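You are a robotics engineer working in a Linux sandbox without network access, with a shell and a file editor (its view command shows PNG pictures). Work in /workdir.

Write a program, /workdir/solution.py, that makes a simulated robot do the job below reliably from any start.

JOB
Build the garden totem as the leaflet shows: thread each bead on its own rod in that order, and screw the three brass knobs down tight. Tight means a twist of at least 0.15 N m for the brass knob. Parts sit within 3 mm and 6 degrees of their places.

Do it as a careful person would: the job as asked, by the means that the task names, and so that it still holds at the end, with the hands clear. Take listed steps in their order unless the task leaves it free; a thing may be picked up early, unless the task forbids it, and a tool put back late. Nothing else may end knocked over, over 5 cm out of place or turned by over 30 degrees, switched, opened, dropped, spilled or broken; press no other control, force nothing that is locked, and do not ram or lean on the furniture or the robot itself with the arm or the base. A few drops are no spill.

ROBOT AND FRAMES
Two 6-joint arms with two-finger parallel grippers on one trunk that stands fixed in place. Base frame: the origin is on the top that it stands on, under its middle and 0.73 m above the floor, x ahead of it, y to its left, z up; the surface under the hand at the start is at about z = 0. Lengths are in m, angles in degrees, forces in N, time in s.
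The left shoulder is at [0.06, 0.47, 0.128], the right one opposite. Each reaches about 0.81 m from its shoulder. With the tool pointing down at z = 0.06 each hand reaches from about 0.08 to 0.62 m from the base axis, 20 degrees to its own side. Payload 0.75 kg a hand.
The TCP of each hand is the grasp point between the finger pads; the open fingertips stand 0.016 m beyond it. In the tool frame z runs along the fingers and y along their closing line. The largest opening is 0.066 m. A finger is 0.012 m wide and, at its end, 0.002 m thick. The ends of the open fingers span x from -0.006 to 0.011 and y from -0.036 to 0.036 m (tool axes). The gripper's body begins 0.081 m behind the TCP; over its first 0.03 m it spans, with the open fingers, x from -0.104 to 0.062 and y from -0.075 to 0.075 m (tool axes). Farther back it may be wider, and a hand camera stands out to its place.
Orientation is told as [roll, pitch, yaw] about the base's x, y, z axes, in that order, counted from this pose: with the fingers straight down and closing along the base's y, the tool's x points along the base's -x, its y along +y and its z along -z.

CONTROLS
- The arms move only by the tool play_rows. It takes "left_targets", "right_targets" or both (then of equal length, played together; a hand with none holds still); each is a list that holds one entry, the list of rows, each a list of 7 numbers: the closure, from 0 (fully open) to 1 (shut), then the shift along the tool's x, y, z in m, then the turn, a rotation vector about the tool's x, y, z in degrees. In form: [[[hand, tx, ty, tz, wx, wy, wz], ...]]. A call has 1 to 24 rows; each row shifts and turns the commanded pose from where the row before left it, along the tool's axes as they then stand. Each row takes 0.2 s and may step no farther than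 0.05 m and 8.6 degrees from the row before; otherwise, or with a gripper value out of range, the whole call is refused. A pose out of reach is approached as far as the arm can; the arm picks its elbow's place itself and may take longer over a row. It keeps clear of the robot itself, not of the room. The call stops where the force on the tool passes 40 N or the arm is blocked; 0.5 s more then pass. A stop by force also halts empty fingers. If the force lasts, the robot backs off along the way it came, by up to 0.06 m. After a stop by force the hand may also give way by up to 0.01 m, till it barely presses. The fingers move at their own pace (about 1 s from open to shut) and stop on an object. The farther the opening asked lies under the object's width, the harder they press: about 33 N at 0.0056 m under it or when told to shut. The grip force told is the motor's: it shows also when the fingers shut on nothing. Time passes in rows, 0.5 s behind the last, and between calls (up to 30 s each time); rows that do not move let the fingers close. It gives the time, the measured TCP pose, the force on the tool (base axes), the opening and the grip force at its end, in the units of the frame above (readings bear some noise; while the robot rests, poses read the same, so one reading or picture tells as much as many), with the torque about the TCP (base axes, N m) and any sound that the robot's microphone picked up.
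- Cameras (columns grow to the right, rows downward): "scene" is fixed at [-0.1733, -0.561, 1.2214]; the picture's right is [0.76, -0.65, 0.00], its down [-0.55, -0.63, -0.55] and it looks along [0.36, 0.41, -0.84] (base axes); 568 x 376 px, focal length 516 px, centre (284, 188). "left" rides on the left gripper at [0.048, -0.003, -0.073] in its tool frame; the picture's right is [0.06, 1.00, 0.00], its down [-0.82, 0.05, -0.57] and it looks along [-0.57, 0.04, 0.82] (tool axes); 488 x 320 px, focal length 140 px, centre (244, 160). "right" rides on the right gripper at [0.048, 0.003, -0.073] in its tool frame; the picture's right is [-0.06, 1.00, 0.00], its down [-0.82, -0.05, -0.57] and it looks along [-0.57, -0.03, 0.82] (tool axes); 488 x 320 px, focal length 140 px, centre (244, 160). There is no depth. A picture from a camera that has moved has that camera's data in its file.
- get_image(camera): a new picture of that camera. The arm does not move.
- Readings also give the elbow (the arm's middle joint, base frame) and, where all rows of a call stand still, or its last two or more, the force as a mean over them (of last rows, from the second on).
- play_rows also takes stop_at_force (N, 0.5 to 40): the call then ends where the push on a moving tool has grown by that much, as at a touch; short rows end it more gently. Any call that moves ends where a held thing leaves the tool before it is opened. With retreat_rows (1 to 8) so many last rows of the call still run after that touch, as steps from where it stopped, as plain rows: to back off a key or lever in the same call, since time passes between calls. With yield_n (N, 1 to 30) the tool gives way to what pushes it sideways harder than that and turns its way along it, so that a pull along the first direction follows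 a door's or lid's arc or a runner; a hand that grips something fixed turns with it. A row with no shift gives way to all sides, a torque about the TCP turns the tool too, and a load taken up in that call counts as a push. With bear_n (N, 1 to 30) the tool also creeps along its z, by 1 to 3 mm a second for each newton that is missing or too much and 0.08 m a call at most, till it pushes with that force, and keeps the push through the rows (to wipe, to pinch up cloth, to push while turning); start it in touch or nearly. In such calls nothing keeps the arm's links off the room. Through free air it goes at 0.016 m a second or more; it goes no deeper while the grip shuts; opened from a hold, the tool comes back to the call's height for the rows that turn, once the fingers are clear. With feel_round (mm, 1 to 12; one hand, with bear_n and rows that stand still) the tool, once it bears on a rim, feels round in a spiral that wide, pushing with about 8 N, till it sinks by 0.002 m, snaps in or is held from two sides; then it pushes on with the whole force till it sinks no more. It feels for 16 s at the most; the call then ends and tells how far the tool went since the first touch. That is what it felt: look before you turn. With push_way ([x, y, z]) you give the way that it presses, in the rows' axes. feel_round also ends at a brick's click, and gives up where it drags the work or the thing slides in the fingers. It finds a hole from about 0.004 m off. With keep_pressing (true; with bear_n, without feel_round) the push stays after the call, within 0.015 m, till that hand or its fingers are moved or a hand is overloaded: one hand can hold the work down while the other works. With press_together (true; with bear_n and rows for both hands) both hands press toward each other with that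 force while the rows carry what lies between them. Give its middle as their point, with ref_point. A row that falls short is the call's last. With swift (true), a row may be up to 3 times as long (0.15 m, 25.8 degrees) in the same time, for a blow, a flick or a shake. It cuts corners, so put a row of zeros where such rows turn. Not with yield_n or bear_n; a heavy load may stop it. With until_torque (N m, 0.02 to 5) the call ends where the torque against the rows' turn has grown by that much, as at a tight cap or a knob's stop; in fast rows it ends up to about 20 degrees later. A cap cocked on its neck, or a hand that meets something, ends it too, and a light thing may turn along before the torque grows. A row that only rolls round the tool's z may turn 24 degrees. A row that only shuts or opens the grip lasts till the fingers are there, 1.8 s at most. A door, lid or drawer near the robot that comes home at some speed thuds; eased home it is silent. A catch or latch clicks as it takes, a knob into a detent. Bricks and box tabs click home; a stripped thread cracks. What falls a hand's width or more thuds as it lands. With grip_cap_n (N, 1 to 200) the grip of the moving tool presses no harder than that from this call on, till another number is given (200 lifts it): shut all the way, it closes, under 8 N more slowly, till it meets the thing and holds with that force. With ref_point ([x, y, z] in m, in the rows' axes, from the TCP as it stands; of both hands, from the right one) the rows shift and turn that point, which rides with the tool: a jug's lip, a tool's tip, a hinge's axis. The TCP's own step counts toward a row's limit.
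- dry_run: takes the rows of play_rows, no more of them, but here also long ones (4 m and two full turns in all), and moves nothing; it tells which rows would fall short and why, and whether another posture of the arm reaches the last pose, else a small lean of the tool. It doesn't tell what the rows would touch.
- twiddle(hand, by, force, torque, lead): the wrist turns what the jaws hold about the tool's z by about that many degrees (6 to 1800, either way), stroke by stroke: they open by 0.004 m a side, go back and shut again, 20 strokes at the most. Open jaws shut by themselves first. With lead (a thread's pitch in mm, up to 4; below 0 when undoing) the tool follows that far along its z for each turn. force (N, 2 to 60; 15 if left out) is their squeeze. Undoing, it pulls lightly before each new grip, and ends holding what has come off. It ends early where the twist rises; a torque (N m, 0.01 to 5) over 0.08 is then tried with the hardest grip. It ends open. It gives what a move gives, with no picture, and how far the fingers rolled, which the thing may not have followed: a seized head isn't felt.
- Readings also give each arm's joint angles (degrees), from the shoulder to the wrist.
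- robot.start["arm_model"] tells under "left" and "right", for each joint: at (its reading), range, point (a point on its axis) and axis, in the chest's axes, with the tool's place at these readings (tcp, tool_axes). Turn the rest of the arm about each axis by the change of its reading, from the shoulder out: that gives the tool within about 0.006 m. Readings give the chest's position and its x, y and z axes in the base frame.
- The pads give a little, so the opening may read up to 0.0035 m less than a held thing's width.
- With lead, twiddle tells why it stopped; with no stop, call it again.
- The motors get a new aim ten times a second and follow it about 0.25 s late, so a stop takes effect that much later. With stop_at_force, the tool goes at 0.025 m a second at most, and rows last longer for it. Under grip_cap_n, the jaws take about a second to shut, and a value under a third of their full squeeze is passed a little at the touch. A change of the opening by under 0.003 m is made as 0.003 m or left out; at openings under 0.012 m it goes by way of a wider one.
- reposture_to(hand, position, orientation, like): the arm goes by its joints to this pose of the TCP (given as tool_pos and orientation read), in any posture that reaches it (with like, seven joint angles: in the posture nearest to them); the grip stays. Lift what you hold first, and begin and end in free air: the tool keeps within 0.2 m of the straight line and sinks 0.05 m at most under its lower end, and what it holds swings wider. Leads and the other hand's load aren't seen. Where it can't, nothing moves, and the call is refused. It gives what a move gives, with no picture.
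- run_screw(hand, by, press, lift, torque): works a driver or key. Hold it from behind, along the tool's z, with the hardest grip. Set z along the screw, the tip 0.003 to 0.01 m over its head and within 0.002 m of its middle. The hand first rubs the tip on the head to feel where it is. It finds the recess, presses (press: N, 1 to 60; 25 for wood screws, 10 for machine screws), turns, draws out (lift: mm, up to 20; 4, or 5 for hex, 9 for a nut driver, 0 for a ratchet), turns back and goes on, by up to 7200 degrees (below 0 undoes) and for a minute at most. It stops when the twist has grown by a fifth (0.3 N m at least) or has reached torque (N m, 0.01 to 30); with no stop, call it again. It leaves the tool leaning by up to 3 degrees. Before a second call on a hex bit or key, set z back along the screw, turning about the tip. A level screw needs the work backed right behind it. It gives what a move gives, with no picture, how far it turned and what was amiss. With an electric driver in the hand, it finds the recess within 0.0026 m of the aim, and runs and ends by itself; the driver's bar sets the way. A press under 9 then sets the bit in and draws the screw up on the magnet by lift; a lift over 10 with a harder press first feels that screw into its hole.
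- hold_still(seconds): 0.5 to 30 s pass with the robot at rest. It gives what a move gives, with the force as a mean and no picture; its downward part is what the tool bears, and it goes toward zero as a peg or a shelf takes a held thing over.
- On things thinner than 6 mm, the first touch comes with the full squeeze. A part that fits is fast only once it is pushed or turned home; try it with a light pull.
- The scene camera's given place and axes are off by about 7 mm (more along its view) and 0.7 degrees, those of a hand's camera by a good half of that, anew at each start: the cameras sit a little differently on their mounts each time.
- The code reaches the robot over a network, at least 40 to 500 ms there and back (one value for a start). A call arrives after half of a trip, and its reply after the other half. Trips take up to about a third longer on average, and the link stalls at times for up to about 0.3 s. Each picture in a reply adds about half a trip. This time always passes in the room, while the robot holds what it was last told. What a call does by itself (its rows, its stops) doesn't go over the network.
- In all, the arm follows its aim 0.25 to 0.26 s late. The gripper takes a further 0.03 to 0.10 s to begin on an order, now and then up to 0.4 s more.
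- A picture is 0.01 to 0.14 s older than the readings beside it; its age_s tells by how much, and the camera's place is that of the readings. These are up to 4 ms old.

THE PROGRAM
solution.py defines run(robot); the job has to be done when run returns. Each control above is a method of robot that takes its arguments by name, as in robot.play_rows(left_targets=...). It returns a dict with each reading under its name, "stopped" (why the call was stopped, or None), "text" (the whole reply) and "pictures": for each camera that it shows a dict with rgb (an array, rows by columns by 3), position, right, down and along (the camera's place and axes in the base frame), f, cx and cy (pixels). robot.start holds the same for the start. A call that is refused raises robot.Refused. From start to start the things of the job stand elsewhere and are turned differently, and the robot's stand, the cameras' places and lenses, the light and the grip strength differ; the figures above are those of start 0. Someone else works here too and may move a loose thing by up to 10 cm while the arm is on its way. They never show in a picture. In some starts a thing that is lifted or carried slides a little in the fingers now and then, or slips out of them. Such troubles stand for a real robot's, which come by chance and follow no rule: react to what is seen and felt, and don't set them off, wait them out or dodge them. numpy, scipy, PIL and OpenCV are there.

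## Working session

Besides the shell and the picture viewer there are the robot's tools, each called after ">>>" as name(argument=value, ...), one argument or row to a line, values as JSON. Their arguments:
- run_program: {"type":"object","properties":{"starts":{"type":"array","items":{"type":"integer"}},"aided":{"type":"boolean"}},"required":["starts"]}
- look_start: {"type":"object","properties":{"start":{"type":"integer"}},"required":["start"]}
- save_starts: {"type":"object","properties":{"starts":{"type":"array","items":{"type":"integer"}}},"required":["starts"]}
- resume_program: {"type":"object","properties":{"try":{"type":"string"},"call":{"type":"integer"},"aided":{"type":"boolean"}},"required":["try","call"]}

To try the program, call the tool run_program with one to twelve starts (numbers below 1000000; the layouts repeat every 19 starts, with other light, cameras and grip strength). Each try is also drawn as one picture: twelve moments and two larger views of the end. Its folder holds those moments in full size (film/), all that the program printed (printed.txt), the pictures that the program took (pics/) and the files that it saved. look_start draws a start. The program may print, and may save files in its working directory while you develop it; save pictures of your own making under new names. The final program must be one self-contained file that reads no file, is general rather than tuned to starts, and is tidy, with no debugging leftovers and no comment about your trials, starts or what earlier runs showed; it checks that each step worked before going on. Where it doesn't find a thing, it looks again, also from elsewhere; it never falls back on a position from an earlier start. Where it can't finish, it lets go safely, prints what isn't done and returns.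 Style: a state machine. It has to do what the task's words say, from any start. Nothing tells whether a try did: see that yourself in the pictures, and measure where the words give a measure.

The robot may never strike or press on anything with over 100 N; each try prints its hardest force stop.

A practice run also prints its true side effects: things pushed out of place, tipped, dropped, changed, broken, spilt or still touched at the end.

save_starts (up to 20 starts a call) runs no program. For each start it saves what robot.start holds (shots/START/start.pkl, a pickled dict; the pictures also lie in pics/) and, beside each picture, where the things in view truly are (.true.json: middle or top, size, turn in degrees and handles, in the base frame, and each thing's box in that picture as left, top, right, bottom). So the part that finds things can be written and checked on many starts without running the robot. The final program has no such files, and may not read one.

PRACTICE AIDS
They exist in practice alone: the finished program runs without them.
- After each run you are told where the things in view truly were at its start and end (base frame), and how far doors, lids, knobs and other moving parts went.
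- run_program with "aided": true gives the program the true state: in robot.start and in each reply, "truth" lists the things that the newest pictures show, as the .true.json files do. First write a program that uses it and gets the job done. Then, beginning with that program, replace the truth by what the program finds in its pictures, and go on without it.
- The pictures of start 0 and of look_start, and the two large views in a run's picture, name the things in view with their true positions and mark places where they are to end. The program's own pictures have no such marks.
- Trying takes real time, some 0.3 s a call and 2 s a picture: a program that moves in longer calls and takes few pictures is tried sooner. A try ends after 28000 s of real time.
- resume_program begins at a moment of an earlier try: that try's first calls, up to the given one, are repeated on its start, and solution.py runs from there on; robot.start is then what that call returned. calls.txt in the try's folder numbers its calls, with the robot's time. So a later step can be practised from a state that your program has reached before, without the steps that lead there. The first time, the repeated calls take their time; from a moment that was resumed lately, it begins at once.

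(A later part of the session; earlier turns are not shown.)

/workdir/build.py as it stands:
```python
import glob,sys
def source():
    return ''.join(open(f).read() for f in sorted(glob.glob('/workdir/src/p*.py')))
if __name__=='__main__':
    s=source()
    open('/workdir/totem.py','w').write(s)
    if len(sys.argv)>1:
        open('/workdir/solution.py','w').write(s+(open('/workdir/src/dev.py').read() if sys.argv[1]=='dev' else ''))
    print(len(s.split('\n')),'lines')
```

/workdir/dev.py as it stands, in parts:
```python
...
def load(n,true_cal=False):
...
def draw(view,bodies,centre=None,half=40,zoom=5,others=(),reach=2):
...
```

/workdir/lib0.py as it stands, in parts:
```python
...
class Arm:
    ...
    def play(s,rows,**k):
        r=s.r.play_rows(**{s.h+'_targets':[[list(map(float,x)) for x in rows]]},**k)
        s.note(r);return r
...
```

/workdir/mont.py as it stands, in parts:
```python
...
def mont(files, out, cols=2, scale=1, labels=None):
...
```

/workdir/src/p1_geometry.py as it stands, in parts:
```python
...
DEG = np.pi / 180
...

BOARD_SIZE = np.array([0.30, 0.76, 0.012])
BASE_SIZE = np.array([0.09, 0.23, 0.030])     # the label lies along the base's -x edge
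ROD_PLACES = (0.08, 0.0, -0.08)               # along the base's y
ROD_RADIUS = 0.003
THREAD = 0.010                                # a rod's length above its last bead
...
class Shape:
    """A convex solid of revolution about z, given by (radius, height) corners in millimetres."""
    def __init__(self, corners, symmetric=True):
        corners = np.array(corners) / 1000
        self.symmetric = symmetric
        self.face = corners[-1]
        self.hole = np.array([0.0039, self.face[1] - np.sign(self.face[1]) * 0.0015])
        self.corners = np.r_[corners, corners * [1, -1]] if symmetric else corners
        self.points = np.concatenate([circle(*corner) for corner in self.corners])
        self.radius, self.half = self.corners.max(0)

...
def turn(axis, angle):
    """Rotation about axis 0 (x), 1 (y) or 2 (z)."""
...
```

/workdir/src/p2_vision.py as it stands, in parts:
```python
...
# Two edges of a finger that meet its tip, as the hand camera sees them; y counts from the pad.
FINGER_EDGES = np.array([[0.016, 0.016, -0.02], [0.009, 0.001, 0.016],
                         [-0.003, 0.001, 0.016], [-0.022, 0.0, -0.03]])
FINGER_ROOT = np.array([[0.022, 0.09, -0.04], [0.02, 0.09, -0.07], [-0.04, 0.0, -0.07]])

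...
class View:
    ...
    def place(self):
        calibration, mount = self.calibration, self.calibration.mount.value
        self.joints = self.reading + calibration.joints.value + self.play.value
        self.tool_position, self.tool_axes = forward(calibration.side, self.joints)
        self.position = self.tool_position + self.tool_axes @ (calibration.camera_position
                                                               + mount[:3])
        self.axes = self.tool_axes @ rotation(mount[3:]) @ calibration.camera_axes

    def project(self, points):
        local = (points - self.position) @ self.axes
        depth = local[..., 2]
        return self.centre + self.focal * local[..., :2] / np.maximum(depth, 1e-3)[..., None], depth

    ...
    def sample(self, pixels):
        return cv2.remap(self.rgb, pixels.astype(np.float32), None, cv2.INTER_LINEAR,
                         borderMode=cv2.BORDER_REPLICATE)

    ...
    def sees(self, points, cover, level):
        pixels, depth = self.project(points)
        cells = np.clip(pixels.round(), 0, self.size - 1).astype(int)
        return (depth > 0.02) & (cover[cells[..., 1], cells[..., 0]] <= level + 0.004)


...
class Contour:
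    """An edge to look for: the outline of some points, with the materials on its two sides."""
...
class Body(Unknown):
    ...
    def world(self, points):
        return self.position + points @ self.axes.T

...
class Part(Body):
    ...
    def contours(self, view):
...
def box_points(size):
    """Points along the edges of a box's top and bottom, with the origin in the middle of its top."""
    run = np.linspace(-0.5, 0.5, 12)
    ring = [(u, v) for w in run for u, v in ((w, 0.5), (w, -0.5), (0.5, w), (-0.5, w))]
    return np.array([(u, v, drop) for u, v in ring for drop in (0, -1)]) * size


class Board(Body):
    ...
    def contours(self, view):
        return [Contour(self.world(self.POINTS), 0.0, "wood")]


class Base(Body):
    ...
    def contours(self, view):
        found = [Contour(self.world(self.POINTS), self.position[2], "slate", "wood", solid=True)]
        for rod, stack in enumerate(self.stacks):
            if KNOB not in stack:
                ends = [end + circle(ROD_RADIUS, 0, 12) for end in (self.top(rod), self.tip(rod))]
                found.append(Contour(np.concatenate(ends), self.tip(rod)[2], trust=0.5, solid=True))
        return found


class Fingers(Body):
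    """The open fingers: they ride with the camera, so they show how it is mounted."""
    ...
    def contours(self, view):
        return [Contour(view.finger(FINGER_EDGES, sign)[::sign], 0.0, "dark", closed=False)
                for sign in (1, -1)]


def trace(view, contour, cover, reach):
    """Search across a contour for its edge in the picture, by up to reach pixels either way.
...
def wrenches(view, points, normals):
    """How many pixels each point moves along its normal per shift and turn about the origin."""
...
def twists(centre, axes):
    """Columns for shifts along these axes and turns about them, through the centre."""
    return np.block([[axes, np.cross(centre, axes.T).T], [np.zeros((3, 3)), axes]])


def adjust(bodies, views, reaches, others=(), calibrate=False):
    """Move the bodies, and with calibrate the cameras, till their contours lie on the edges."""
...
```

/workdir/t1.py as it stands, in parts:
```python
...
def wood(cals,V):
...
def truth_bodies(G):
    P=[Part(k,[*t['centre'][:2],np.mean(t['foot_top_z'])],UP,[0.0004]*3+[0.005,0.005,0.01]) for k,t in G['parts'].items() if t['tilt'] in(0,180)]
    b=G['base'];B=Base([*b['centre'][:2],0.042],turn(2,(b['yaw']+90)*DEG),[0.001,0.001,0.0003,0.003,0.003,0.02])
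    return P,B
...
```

View /workdir/v/m.png

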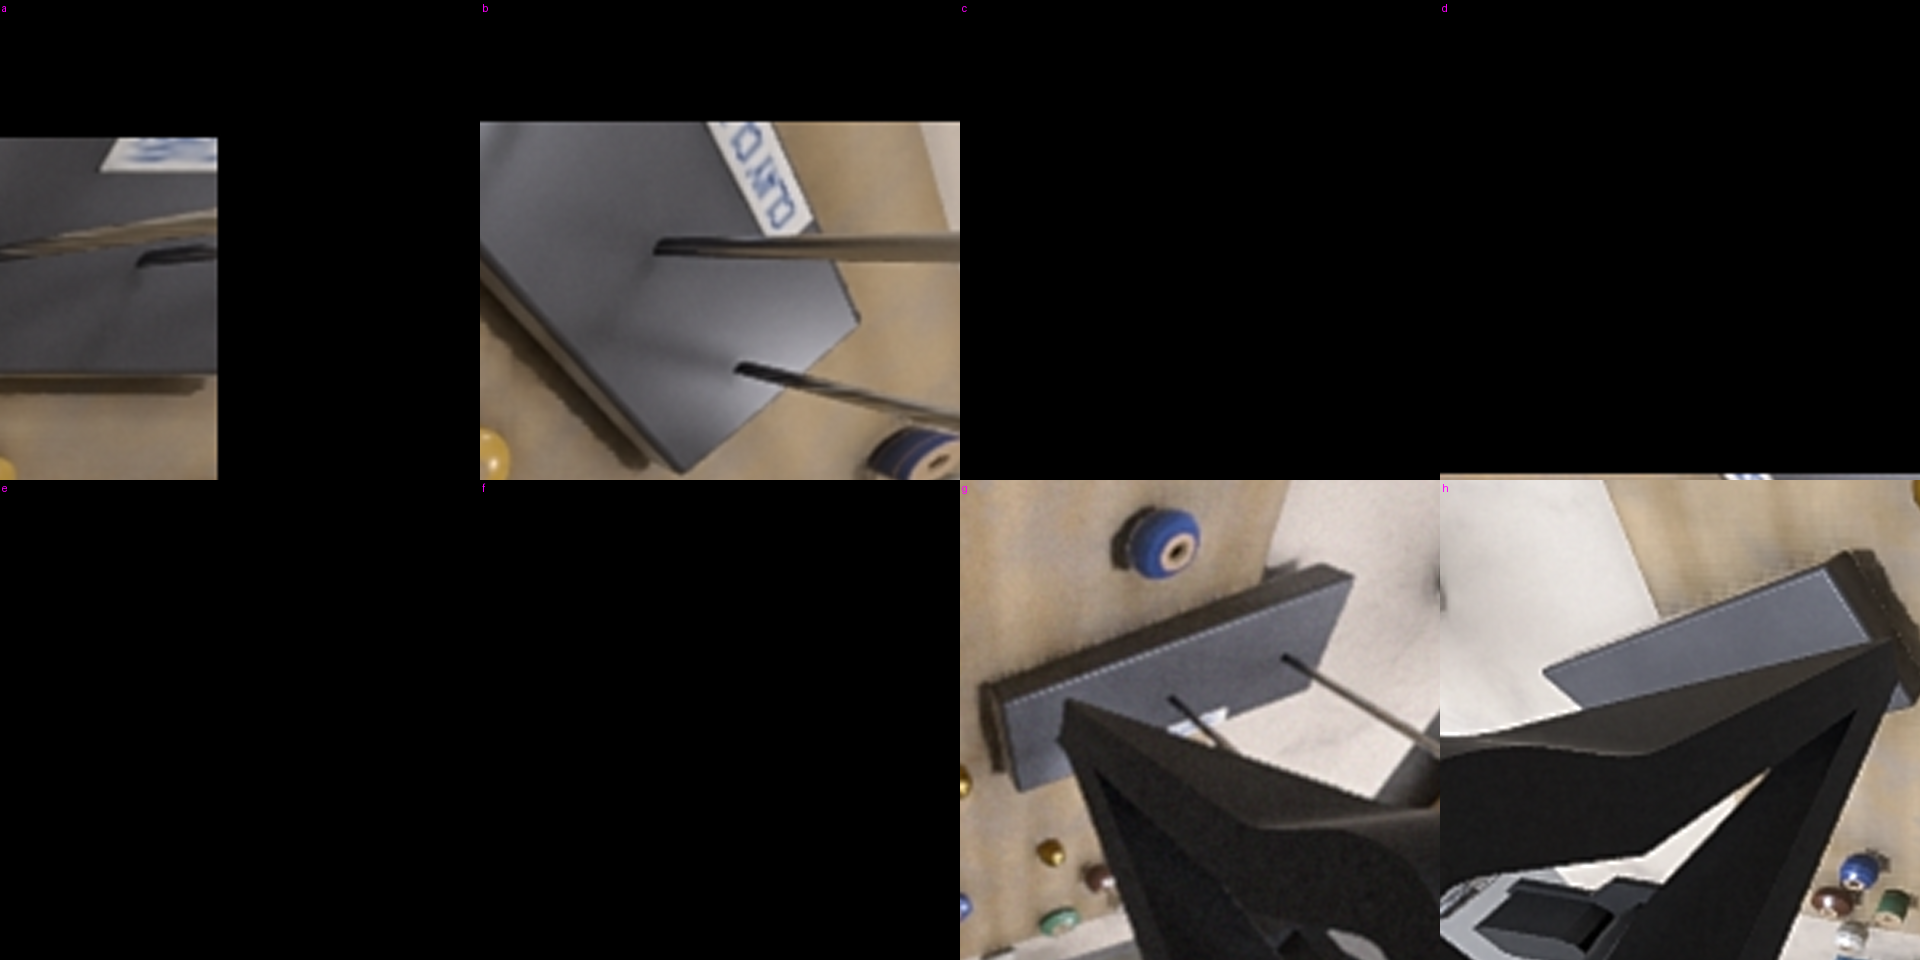

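```bash
cd /workdir && python - <<'E'
s=open('src/p2_vision.py').read()
s=s.replace('''        found = [Contour(self.world(self.POINTS), self.position[2], "slate", "wood", solid=True)]
''','''        top = self.world(self.POINTS[::2])
        found = [Contour(top, self.position[2], "slate", "wood", solid=True)]
''')
s=s.replace('''FINGER_EDGES = np.array([[0.016, 0.016, -0.02], [0.009, 0.001, 0.016],
                         [-0.003, 0.001, 0.016], [-0.022, 0.0, -0.03]])''','''FINGER_EDGES = np.array([[0.014, 0.018, -0.015], [0.0085, 0.001, 0.016],
                         [-0.003, 0.001, 0.016], [-0.008, 0.0, -0.025]])''')
open('src/p2_vision.py','w').write(s)
s=open('src/p1_geometry.py').read()
s=s.replace('[0.30, 0.76, 0.012]','[0.28, 0.76, 0.012]')
open('src/p1_geometry.py','w').write(s)
E
python build.py
cat > t3.py <<'E'
from t1 import *
D={}
for n in range(19):
    G,cals,V=load(n,True);wood(cals,V)
    P,B=truth_bodies(G)
    adjust(P+[B],V,[3,2],P+[B],True)
    bd=Board([0.35,0,0.012],np.eye(3),[0.05,0.05,1e-4,1e-4,1e-4,0.05]);adjust([bd],V[::2],[20,10,5,3],P+[B])
    print(n,bd.position,bd.value[5],B.position,np.degrees(B.value[3:]).round(2))
    D[n]=dict(cals=cals,P=P,B=B,bd=bd,play=[v.play.value for v in V])
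pickle.dump(D,open('gt/ref.pkl','wb'))
E
time python t3.py
cat >> t1.py <<'E'
def ref(n):
    G,_,V=load(n);D=pickle.load(open('gt/ref.pkl','rb'))[n]
    for v,p in zip(V,D['play']): v.calibration=D['cals'][v.calibration.side];v.play.value=p;v.place()
    return G,D,V
E
```

```text
514 lines
0 [0.3501 0.015  0.0119] -0.0020477109035095943 [0.2845 0.0234 0.0405] [-0.09 -0.17  0.04]
1 [0.3501 0.0144 0.0121] 0.001118676257689704 [0.2804 0.0203 0.04  ] [ 0.29 -0.64  0.31]
2 [0.3503 0.0147 0.0121] -0.0008663037700998495 [ 0.2765 -0.0056  0.0401] [ 0.11 -0.67 -0.16]
3 [0.35   0.0144 0.0121] -0.00010988924826918446 [0.3098 0.015  0.0407] [ 0.07 -0.01 -0.03]
4 [0.3506 0.0145 0.0119] 0.00015936922659616964 [ 0.2745 -0.0092  0.0408] [-0.18 -0.09  0.11]
5 [0.35   0.0149 0.0123] 0.0004186837303748909 [0.2696 0.0195 0.0401] [ 0.09 -0.46 -0.05]
6 [0.3509 0.0149 0.0121] -0.003108045238011359 [0.2531 0.0193 0.0412] [-0.52  0.14  0.22]
7 [0.3405 0.0149 0.012 ] -0.0015267316959210932 [0.2042 0.0246 0.0405] [ 0.15 -0.5  -0.4 ]
8 [0.3497 0.065  0.0119] -0.00012747825696714102 [0.3098 0.0651 0.041 ] [ 0.   -0.02  0.01]
9 [0.3502 0.0148 0.0119] 0.0012891650882473995 [0.3101 0.0151 0.0409] [ 0.07 -0.11  0.07]
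10 [0.35   0.0148 0.0123] -0.00011056749157208024 [0.3102 0.0152 0.041 ] [-0.08  0.37  0.03]
11 [0.3075 0.0146 0.012 ] 0.026361311503735798 [0.2169 0.0241 0.0411] [ 0.07 -0.02  0.24]
12 [0.3502 0.0611 0.0119] 0.0001323604327364065 [0.3099 0.0649 0.0409] [-0.09 -0.1  -0.06]
13 [0.3501 0.0149 0.012 ] -0.0012583022074188915 [ 0.2606 -0.0222  0.0401] [-0.03 -0.78  0.27]
14 [0.3502 0.0585 0.012 ] 0.0006464224148474303 [0.3098 0.065  0.0407] [ 0.01 -0.    0.07]
15 [0.3503 0.0151 0.0121] -0.000432000958965518 [ 0.257  -0.0402  0.0403] [-0.18 -0.8   0.14]
16 [0.3499 0.0146 0.0121] 0.00038580486887017937 [0.3099 0.0148 0.0411] [0.14 0.2  0.03]
17 [0.3499 0.027  0.0119] -0.0001604264045902276 [0.2825 0.0902 0.04  ] [ 0.05 -0.66 -0.31]
18 [0.3504 0.015  0.0119] -0.0020674293688967373 [0.2694 0.015  0.041 ] [-0.2  -0.13  0.56]
real	0m47.851s
user	0m30.547s
sys	0m0.671s
```

```bash
cd /workdir && sed -i 's/bd=Board(\[0.35,0,0.012\]/bd=Board([0.35-0.05*(n in(7,11)),0.015+0.05*(n in(8,12,14,17)),0.012]/; s/\[20,10,5,3\],P+\[B\])$/[5,3],P+[B])/' t3.py && sed -i 's/\[0.001,0.001,0.0003,0.003,0.003,0.02\]/[0.001,0.001,0.001,0.012,0.012,0.02]/' t1.py && python t3.py | awk 'NR%3==2' && cat > t4.py <<'E'
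from t1 import *
def fit(name,theta,make,cases,reaches=(3,2,2),eps=1e-4,sig=0.003):
    theta=np.array(theta,float);t0=theta.copy()
    for reach in reaches:
        J=[];r=[];w=[]
        for view,cover,body in cases:
            C=[make(theta+d,body,view) for d in np.r_[np.zeros((1,len(theta))),np.eye(len(theta))*eps]]
            for k,c in enumerate(C[0]):
                t=trace(view,c,cover,reach)
                if t is None or any(len(x)!=len(C[0]) for x in C): continue
                def h(c):
                    p,d=view.project(c.points);return (p[d>0.02]@t[1].T).max(0)
                h0=h(c);J.append(np.array([(h(x[k])-h0)/eps for x in C[1:]]).T);r.append(t[2]);w.append(t[3])
        J,r,w=map(np.concatenate,(J,r,w));s=np.zeros(len(theta))
        ok=abs(J).max(1)<2e4;J,r,w=J[ok],r[ok],w[ok]
        for i in range(4):
            W=w/(1+((r-J@s)/0.6)**2)*0.2
            s=np.linalg.solve(J.T*W@J+np.eye(len(theta))/sig**2,J.T*W@r+(t0-theta)/sig**2)
        theta+=s
    e=r-J@s
    print(name,(theta*1000).round(2),'n',len(r),'mad %.2f'%np.median(abs(e[w>0.3])),'clear %.2f'%w.mean())
    return theta
if __name__=='__main__':
    cases={k:[] for k in list(SHAPES)+['base','board','fingers']}
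    for n in range(19):
        G,D,V=ref(n)
        for i,v in enumerate(V):
            if i%12 in(0,7): cases['fingers'].append((v,v.cover(fingers=False),None))
            if (i+n)%2: continue
            cover=v.cover(D['P']+[D['B']])
            for p in D['P']:
                if np.linalg.norm(p.position-v.position)<0.27 and v.sees(p.position,cover,1): cases[p.kind.split()[1]].append((v,cover,p))
            cases['base'].append((v,cover,D['B']));cases['board'].append((v,cover,D['bd']))
    def bead(t,b,v):
        b.shape=Shape(t[:4].reshape(2,2)*1000);b.shape.hole=np.array([t[4],t[3]-t[5]]);return b.contours(v)
    for k in ['disc','round','tapered','barrel']:
        fit(k,[*SHAPES[k].corners[:2].ravel(),0.0039,0.0015],bead,cases[k])
    def base(t,b,v):
        b.POINTS=box_points([t[0],t[1],0.03]);T.ROD_PLACES=(t[2],0,-t[2]);T.ROD_RADIUS=t[3];T.THREAD=t[4];p=b.position.copy()
        C=b.contours(v)
        for c in C[1:]: c.points=c.points+b.axes[:,0]*t[5]
        return C
    fit('base',[0.09,0.23,0.08,0.003,0.01,0],base,cases['base'])
    def board(t,b,v):
        b.POINTS=box_points([t[0],t[1],t[2]]);return b.contours(v)
    fit('board',[0.28,0.76,0.012],board,cases['board'])
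    def fing(t,b,v):
        T.FINGER_EDGES=np.array([[t[0],t[1],-0.015],[t[2],t[3],0.016],[t[4],t[5],0.016],[t[6],t[7],-0.025]]);return Fingers(np.zeros(3)).contours(v)
    fit('fingers',[0.014,0.018,0.0085,0.001,-0.003,0.001,-0.008,0],fing,cases['fingers'],(12,8,5,3,3,3))
E
time python t4.py
```

```text
1 [0.3504 0.0144 0.0119] 6.124507615215275e-05 [0.2805 0.0202 0.0391] [ 0.34 -0.86  0.35]
4 [0.3511 0.0145 0.0119] -0.0014698916457466936 [ 0.2745 -0.0092  0.04  ] [-0.24 -0.2   0.12]
7 [0.3007 0.0148 0.0119] -0.0017594566127707555 [0.2044 0.0246 0.0396] [ 0.12 -0.79 -0.43]
10 [0.3501 0.0147 0.0122] -0.00017541533310495478 [0.3102 0.0153 0.0406] [-0.06  0.46  0.02]
13 [0.3503 0.015  0.0119] -0.0011271977729821912 [ 0.2607 -0.0224  0.0389] [-0.13 -1.09  0.29]
16 [0.35   0.0147 0.012 ] 0.0004509413075174736 [0.3099 0.0149 0.0405] [0.2  0.23 0.  ]
disc [25.9   3.92 12.12  8.65  3.    2.01] n 5479 mad 0.21 clear 0.89
round [16.68  5.14  9.22 14.02  3.26  2.17] n 7927 mad 0.27 clear 0.74
tapered [21.32  3.15  9.16 11.26  3.12  2.02] n 5949 mad 0.27 clear 0.86
barrel [14.19  5.2  13.61 12.78  3.28  1.25] n 4199 mad 0.24 clear 0.37
base [ 88.59 228.81  80.1    2.68  10.6    0.07] n 18818 mad 0.37 clear 0.62
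board [280.37 760.91  12.49] n 20493 mad 0.42 clear 0.39
fingers [10.47 12.9   8.5   1.   -3.    1.   -3.67  2.14] n 7296 mad 1.48 clear 0.01
real	0m12.839s
user	0m11.363s
sys	0m1.323s
```

```bash
cd /workdir && sed -i 's/view.finger(FINGER_EDGES, sign)\[::sign\]/view.finger(FINGER_EDGES, sign)[::-sign]/' src/p2_vision.py && python build.py && cat > t5.py <<'E'
from t4 import *
cases=[]
for n in range(19):
    G,D,V=ref(n)
    cases+=[(v,v.cover(fingers=False),None) for i,v in enumerate(V) if i%12 in(0,7)]
def fing(t,b,v):
    T.FINGER_EDGES=np.array([[t[0],t[1],-0.015],[t[2],t[3],0.016],[t[4],t[5],0.016],[t[6],t[7],-0.025]]);return Fingers(np.zeros(3)).contours(v)
t=fit('fingers',[0.014,0.018,0.0085,0.001,-0.003,0.001,-0.008,0],fing,cases,(12,8,5,3,3,3))
fing(t,0,cases[0][0])
mont([draw(cases[k][0],[Fingers(np.zeros(3))],zoom=2)[200:520,200:780] for k in(0,6,14,24,42,62)],'v/m.png',3,1,list('abcdef'))
E
python t5.py
```

```text
514 lines
fingers [12.55 18.74 10.42  1.5  -0.08  1.   -8.   -0.  ] n 7296 mad 1.73 clear 0.57
```

View /workdir/v/m.png

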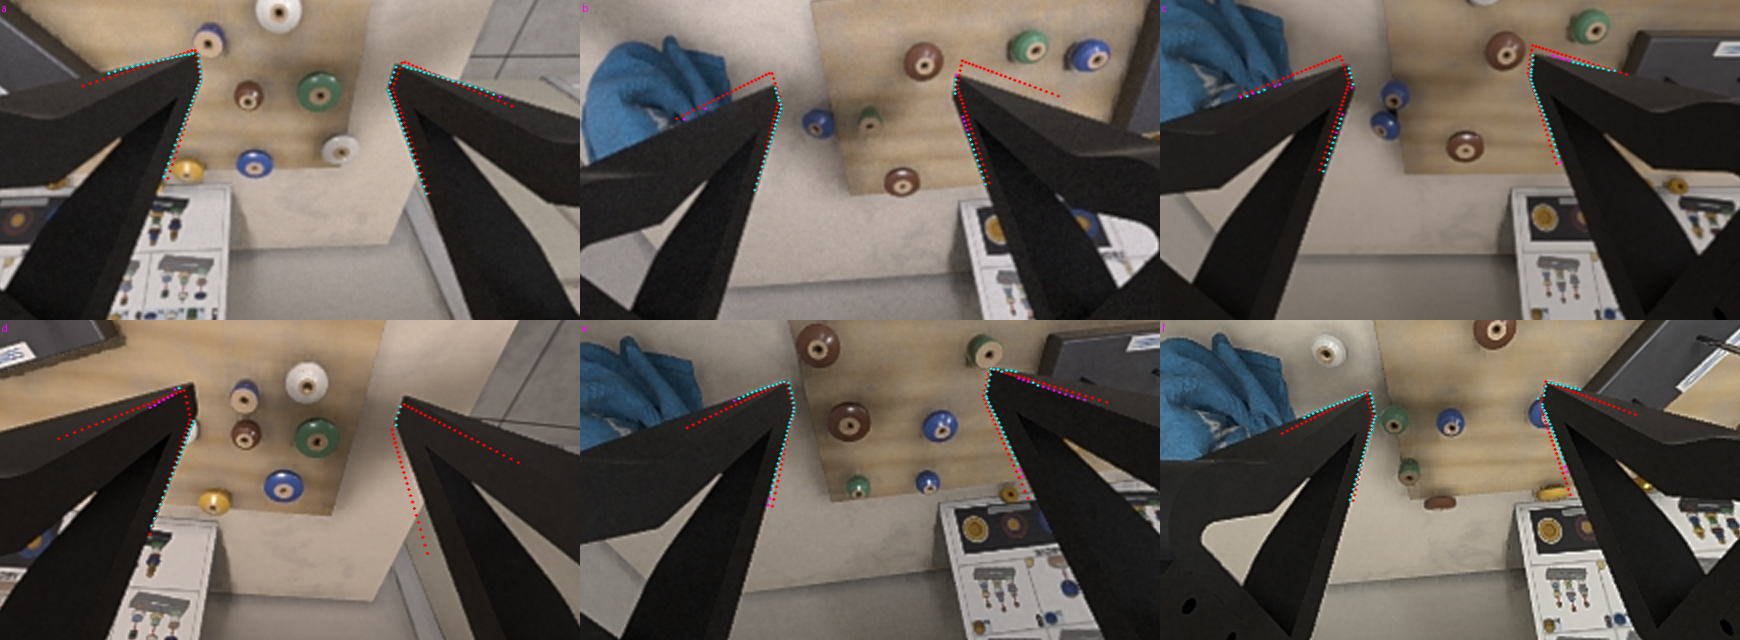

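```bash
cd /workdir && cat > t5.py <<'E'
from t4 import *
th=np.array([0.0125,0.0187,0.0104,0.0015,-0.0,0.001,-0.008,0])
def model(t): return np.array([[t[0],t[1],-0.015],[t[2],t[3],0.016],[t[4],t[5],0.016],[t[6],t[7],-0.025]])
F=Fingers(np.zeros(3));cases=[]
for n in range(19):
    G,D,V=ref(n)
    for k in(0,12):
        c=V[k].calibration;vs=[V[k+i] for i in(0,7,11)];cases.append((c,vs,c.mount.value.copy()));c.mount.value=c.mount.value*0
        for v in vs: v.place()
T.FINGER_EDGES=model(th)
for c,vs,m in cases: adjust([F],vs,[20,10,5],calibrate=True)
for it in range(4):
    H=np.eye(8)/0.003**2;b=np.zeros(8);E=[]
    for c,vs,m in cases:
        J=[];r=[];w=[]
        for v in vs:
            for ct,sg in zip(F.contours(v),(1,-1)):
                t=trace(v,ct,v.cover(fingers=False),3)
                z=((t[0]-v.tool_position)@v.tool_axes);M=model(th)
                W=wrenches(v,t[0],t[1]);g=W[:,:3]@v.tool_axes*[1,sg,1];j=np.zeros((len(z),8))
                for i,p in enumerate(z):
                    if p[2]>0.01599: a,bb=1,2;s=(p[0]-M[1,0])/(M[2,0]-M[1,0])
                    elif p[0]>M[1,0]-0.002: a,bb=1,0;s=(0.016-p[2])/0.031
                    else: a,bb=2,3;s=(0.016-p[2])/0.041
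                    j[i,2*a:2*a+2]=g[i,:2]*(1-s);j[i,2*bb:2*bb+2]=g[i,:2]*s
                J.append(np.c_[j,-W@twists(v.position,v.tool_axes)]);r.append(t[2]);w.append(t[3]/(1+t[2]**2))
        J,r,w=map(np.concatenate,(J,r,w));A=J.T*w@J;B=J.T*w@r;E.append(np.median(abs(r[w>0.2])))
        # mount prior: the scene-based estimate
        K=np.diag(1/np.r_[[0.003]*3,[0.006]*3]**2);A[8:,8:]+=K;B[8:]+=K@(m-c.mount.value)
        Q=A[:8,8:]@np.linalg.inv(A[8:,8:]);H+=A[:8,:8]-Q@A[8:,:8];b+=B[:8]-Q@B[8:]
    th+=np.linalg.solve(H,b);T.FINGER_EDGES=model(th);print((th*1000).round(2),np.mean(E),np.max(E))
    for c,vs,m in cases: adjust([F],vs,[6,3],calibrate=True)
A=np.array([c.mount.value for c,vs,m in cases]);B=np.array([m for c,vs,m in cases])
print('fingers mean/std',A.mean(0)*1000,A.std(0)*1000);print('diff mean/std',(A-B).mean(0)*1000,(A-B).std(0)*1000)
mont([draw(cases[k][1][0],[F],zoom=2)[200:520,200:780] for k in(0,3,7,12,21,31)],'v/m.png',3,1,list('abcdef'))
E
python t5.py
```

```text
[ 14.59  15.18   8.55   0.54  -1.5    0.5  -13.81   3.26] 0.20058712637738177 0.2669946178793907
[ 14.9   14.17   8.41   0.66  -1.62   0.62 -14.21   3.55] 0.11461912203384073 0.19081449508666992
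[ 14.94  14.     8.39   0.67  -1.62   0.61 -14.18   3.53] 0.11623136591362326 0.17210043221712112
[ 14.97  13.89   8.39   0.68  -1.61   0.6  -14.15   3.52] 0.11663289328939036 0.1779162734746933
fingers mean/std [-0.4562 -0.8801  0.1355  0.6653  0.162   0.3244] [3.2203 2.5439 4.6324 3.3342 4.2209 4.9961]
diff mean/std [-0.0128 -0.1514  0.0035 -0.2124  0.1456  0.1082] [1.7176 1.1756 0.9902 4.6281 3.2123 4.8634]
```

```bash
cd /workdir && python - <<'E'
s=open('src/p2_vision.py').read()
a=s.index('FINGER_EDGES = ');b=s.index('FINGER_ROOT')
s=s[:a]+'''FINGER_EDGES = np.array([[0.0150, 0.0139, -0.015], [0.0084, 0.0007, 0.016],
                         [-0.0016, 0.0006, 0.016], [-0.0141, 0.0035, -0.025]])
'''+s[b:]
s=s.replace("FINGER_ROOT = np.array([[0.022, 0.09, -0.04], [0.02, 0.09, -0.07], [-0.04, 0.0, -0.07]])","FINGER_ROOT = np.array([[0.019, 0.025, -0.036], [0.019, 0.09, -0.04], [0.02, 0.09, -0.07],\n                        [-0.028, 0.005, -0.07]])")
open('src/p2_vision.py','w').write(s)
s=open('src/p1_geometry.py').read()
s=s.replace('[0.09, 0.23, 0.030]','[0.0886, 0.2288, 0.029]').replace('ROD_RADIUS = 0.003','ROD_RADIUS = 0.0028')
s=s.replace('self.hole = np.array([0.0039, self.face[1] - np.sign(self.face[1]) * 0.0015])','self.hole = np.array([0.0033, self.face[1] - np.sign(self.face[1]) * 0.002])')
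open('src/p1_geometry.py','w').write(s)
E
python build.py; sed -i 's/B=Base(\[\*b\[.centre.\]\[:2\],0.042\]/B=Base([*b["centre"][:2],0.041]/' t1.py
sed -i 's/    adjust(P+\[B\],V,\[3,2\],P+\[B\],True)/    F=Fingers(np.zeros(3));adjust([F],V[::4],[12,6],calibrate=True);adjust(P+[B,F],V,[5,3,2],P+[B],True)/' t3.py && python t3.py >/dev/null
cat > t6.py <<'E'
from t1 import *
from scipy.optimize import minimize
def sheet(V,x,res=0.004,u=(-0.17,0.17),w=(0.02,0.24)):
    U,W=np.meshgrid(np.arange(*u,res),np.arange(*w,res))
    R=turn(2,x[2]*0.1);X=np.array([x[0]*0.1,x[3],0])+U[...,None]*R[:,1]+W[...,None]*(R@[np.sin(x[1]*0.4),0,np.cos(x[1]*0.4)])
    S=[];M=[]
    for v in V:
        m=v.sees(X,v.cv,1);M.append(m/np.linalg.norm(X-v.position,axis=2)**2);S.append(v.sample(v.project(X)[0]))
    return np.array(S),np.array(M)
def cost(x,V,y):
    S,M=sheet(V,[*x,y]);L=np.log(S.mean(3)+10);L=L-np.array([cv2.GaussianBlur(l,(0,0),5) for l in L]);M=np.minimum(M,15)
    m=(L*M).sum(0)/(M.sum(0)+1e-6);return -(m**2*M.sum(0)).sum()/(L**2*M).sum()
ims=[]
for n in range(19):
    G,D,V=ref(n);V=[V[i] for i in(2,3,4,7,14,15,16,19)]
    for v in V: v.cv=v.cover()
    b=D['bd'].position
    x0=min([[(b[0]+0.14+d)*10,t,0] for d in(0.02,0.03,0.04,0.05,0.06) for t in(0.5,0.8,1.1)],key=lambda x:cost(x,V,b[1]))
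    r=minimize(cost,x0,(V,b[1]),method='Nelder-Mead',options=dict(xatol=0.01,fatol=1e-3,initial_simplex=np.r_[[x0],x0+np.eye(3)*0.08]))
    print(n,'foot-edge %.3f lean %.1f yaw %.1f ncc %.2f'%(r.x[0]*0.1-b[0]-0.14,r.x[1]*0.4/DEG,r.x[2]*0.1/DEG,-r.fun))
    S,M=sheet(V,[*r.x,b[1]],0.002,(-0.3,0.3),(-0.04,0.42));ims.append(((S*M[...,None]).sum(0)/(M.sum(0)[...,None]+1e-6)).astype(np.uint8)[::-1,::-1].copy())
mont(ims,'v/m.png',5,1,[str(i) for i in range(19)])
E
python t6.py
```

```text
515 lines
0 foot-edge 0.022 lean 38.8 yaw -0.7 ncc 0.49
1 foot-edge 0.027 lean 26.2 yaw 0.6 ncc 0.45
2 foot-edge 0.037 lean 29.1 yaw 1.0 ncc 0.59
3 foot-edge 0.016 lean 37.0 yaw 0.2 ncc 0.46
4 foot-edge 0.034 lean 28.7 yaw -3.4 ncc 0.55
5 foot-edge 0.088 lean 19.3 yaw -0.2 ncc 0.40
6 foot-edge 0.021 lean 28.1 yaw 1.2 ncc 0.40
7 foot-edge 0.046 lean 26.0 yaw -1.0 ncc 0.48
8 foot-edge 0.036 lean 30.6 yaw 0.2 ncc 0.59
9 foot-edge 0.038 lean 31.6 yaw 3.7 ncc 0.59
10 foot-edge 0.025 lean 14.5 yaw 0.4 ncc 0.38
11 foot-edge 0.061 lean 25.0 yaw 0.9 ncc 0.35
12 foot-edge 0.020 lean 32.2 yaw -1.4 ncc 0.63
13 foot-edge 0.022 lean 31.9 yaw -1.9 ncc 0.47
14 foot-edge 0.034 lean 30.4 yaw -2.3 ncc 0.86
15 foot-edge 0.023 lean 35.8 yaw -2.7 ncc 0.48
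16 foot-edge 0.020 lean 23.6 yaw 0.5 ncc 0.38
17 foot-edge 0.016 lean 34.5 yaw 1.1 ncc 0.37
18 foot-edge 0.023 lean 32.9 yaw -0.6 ncc 0.57
```

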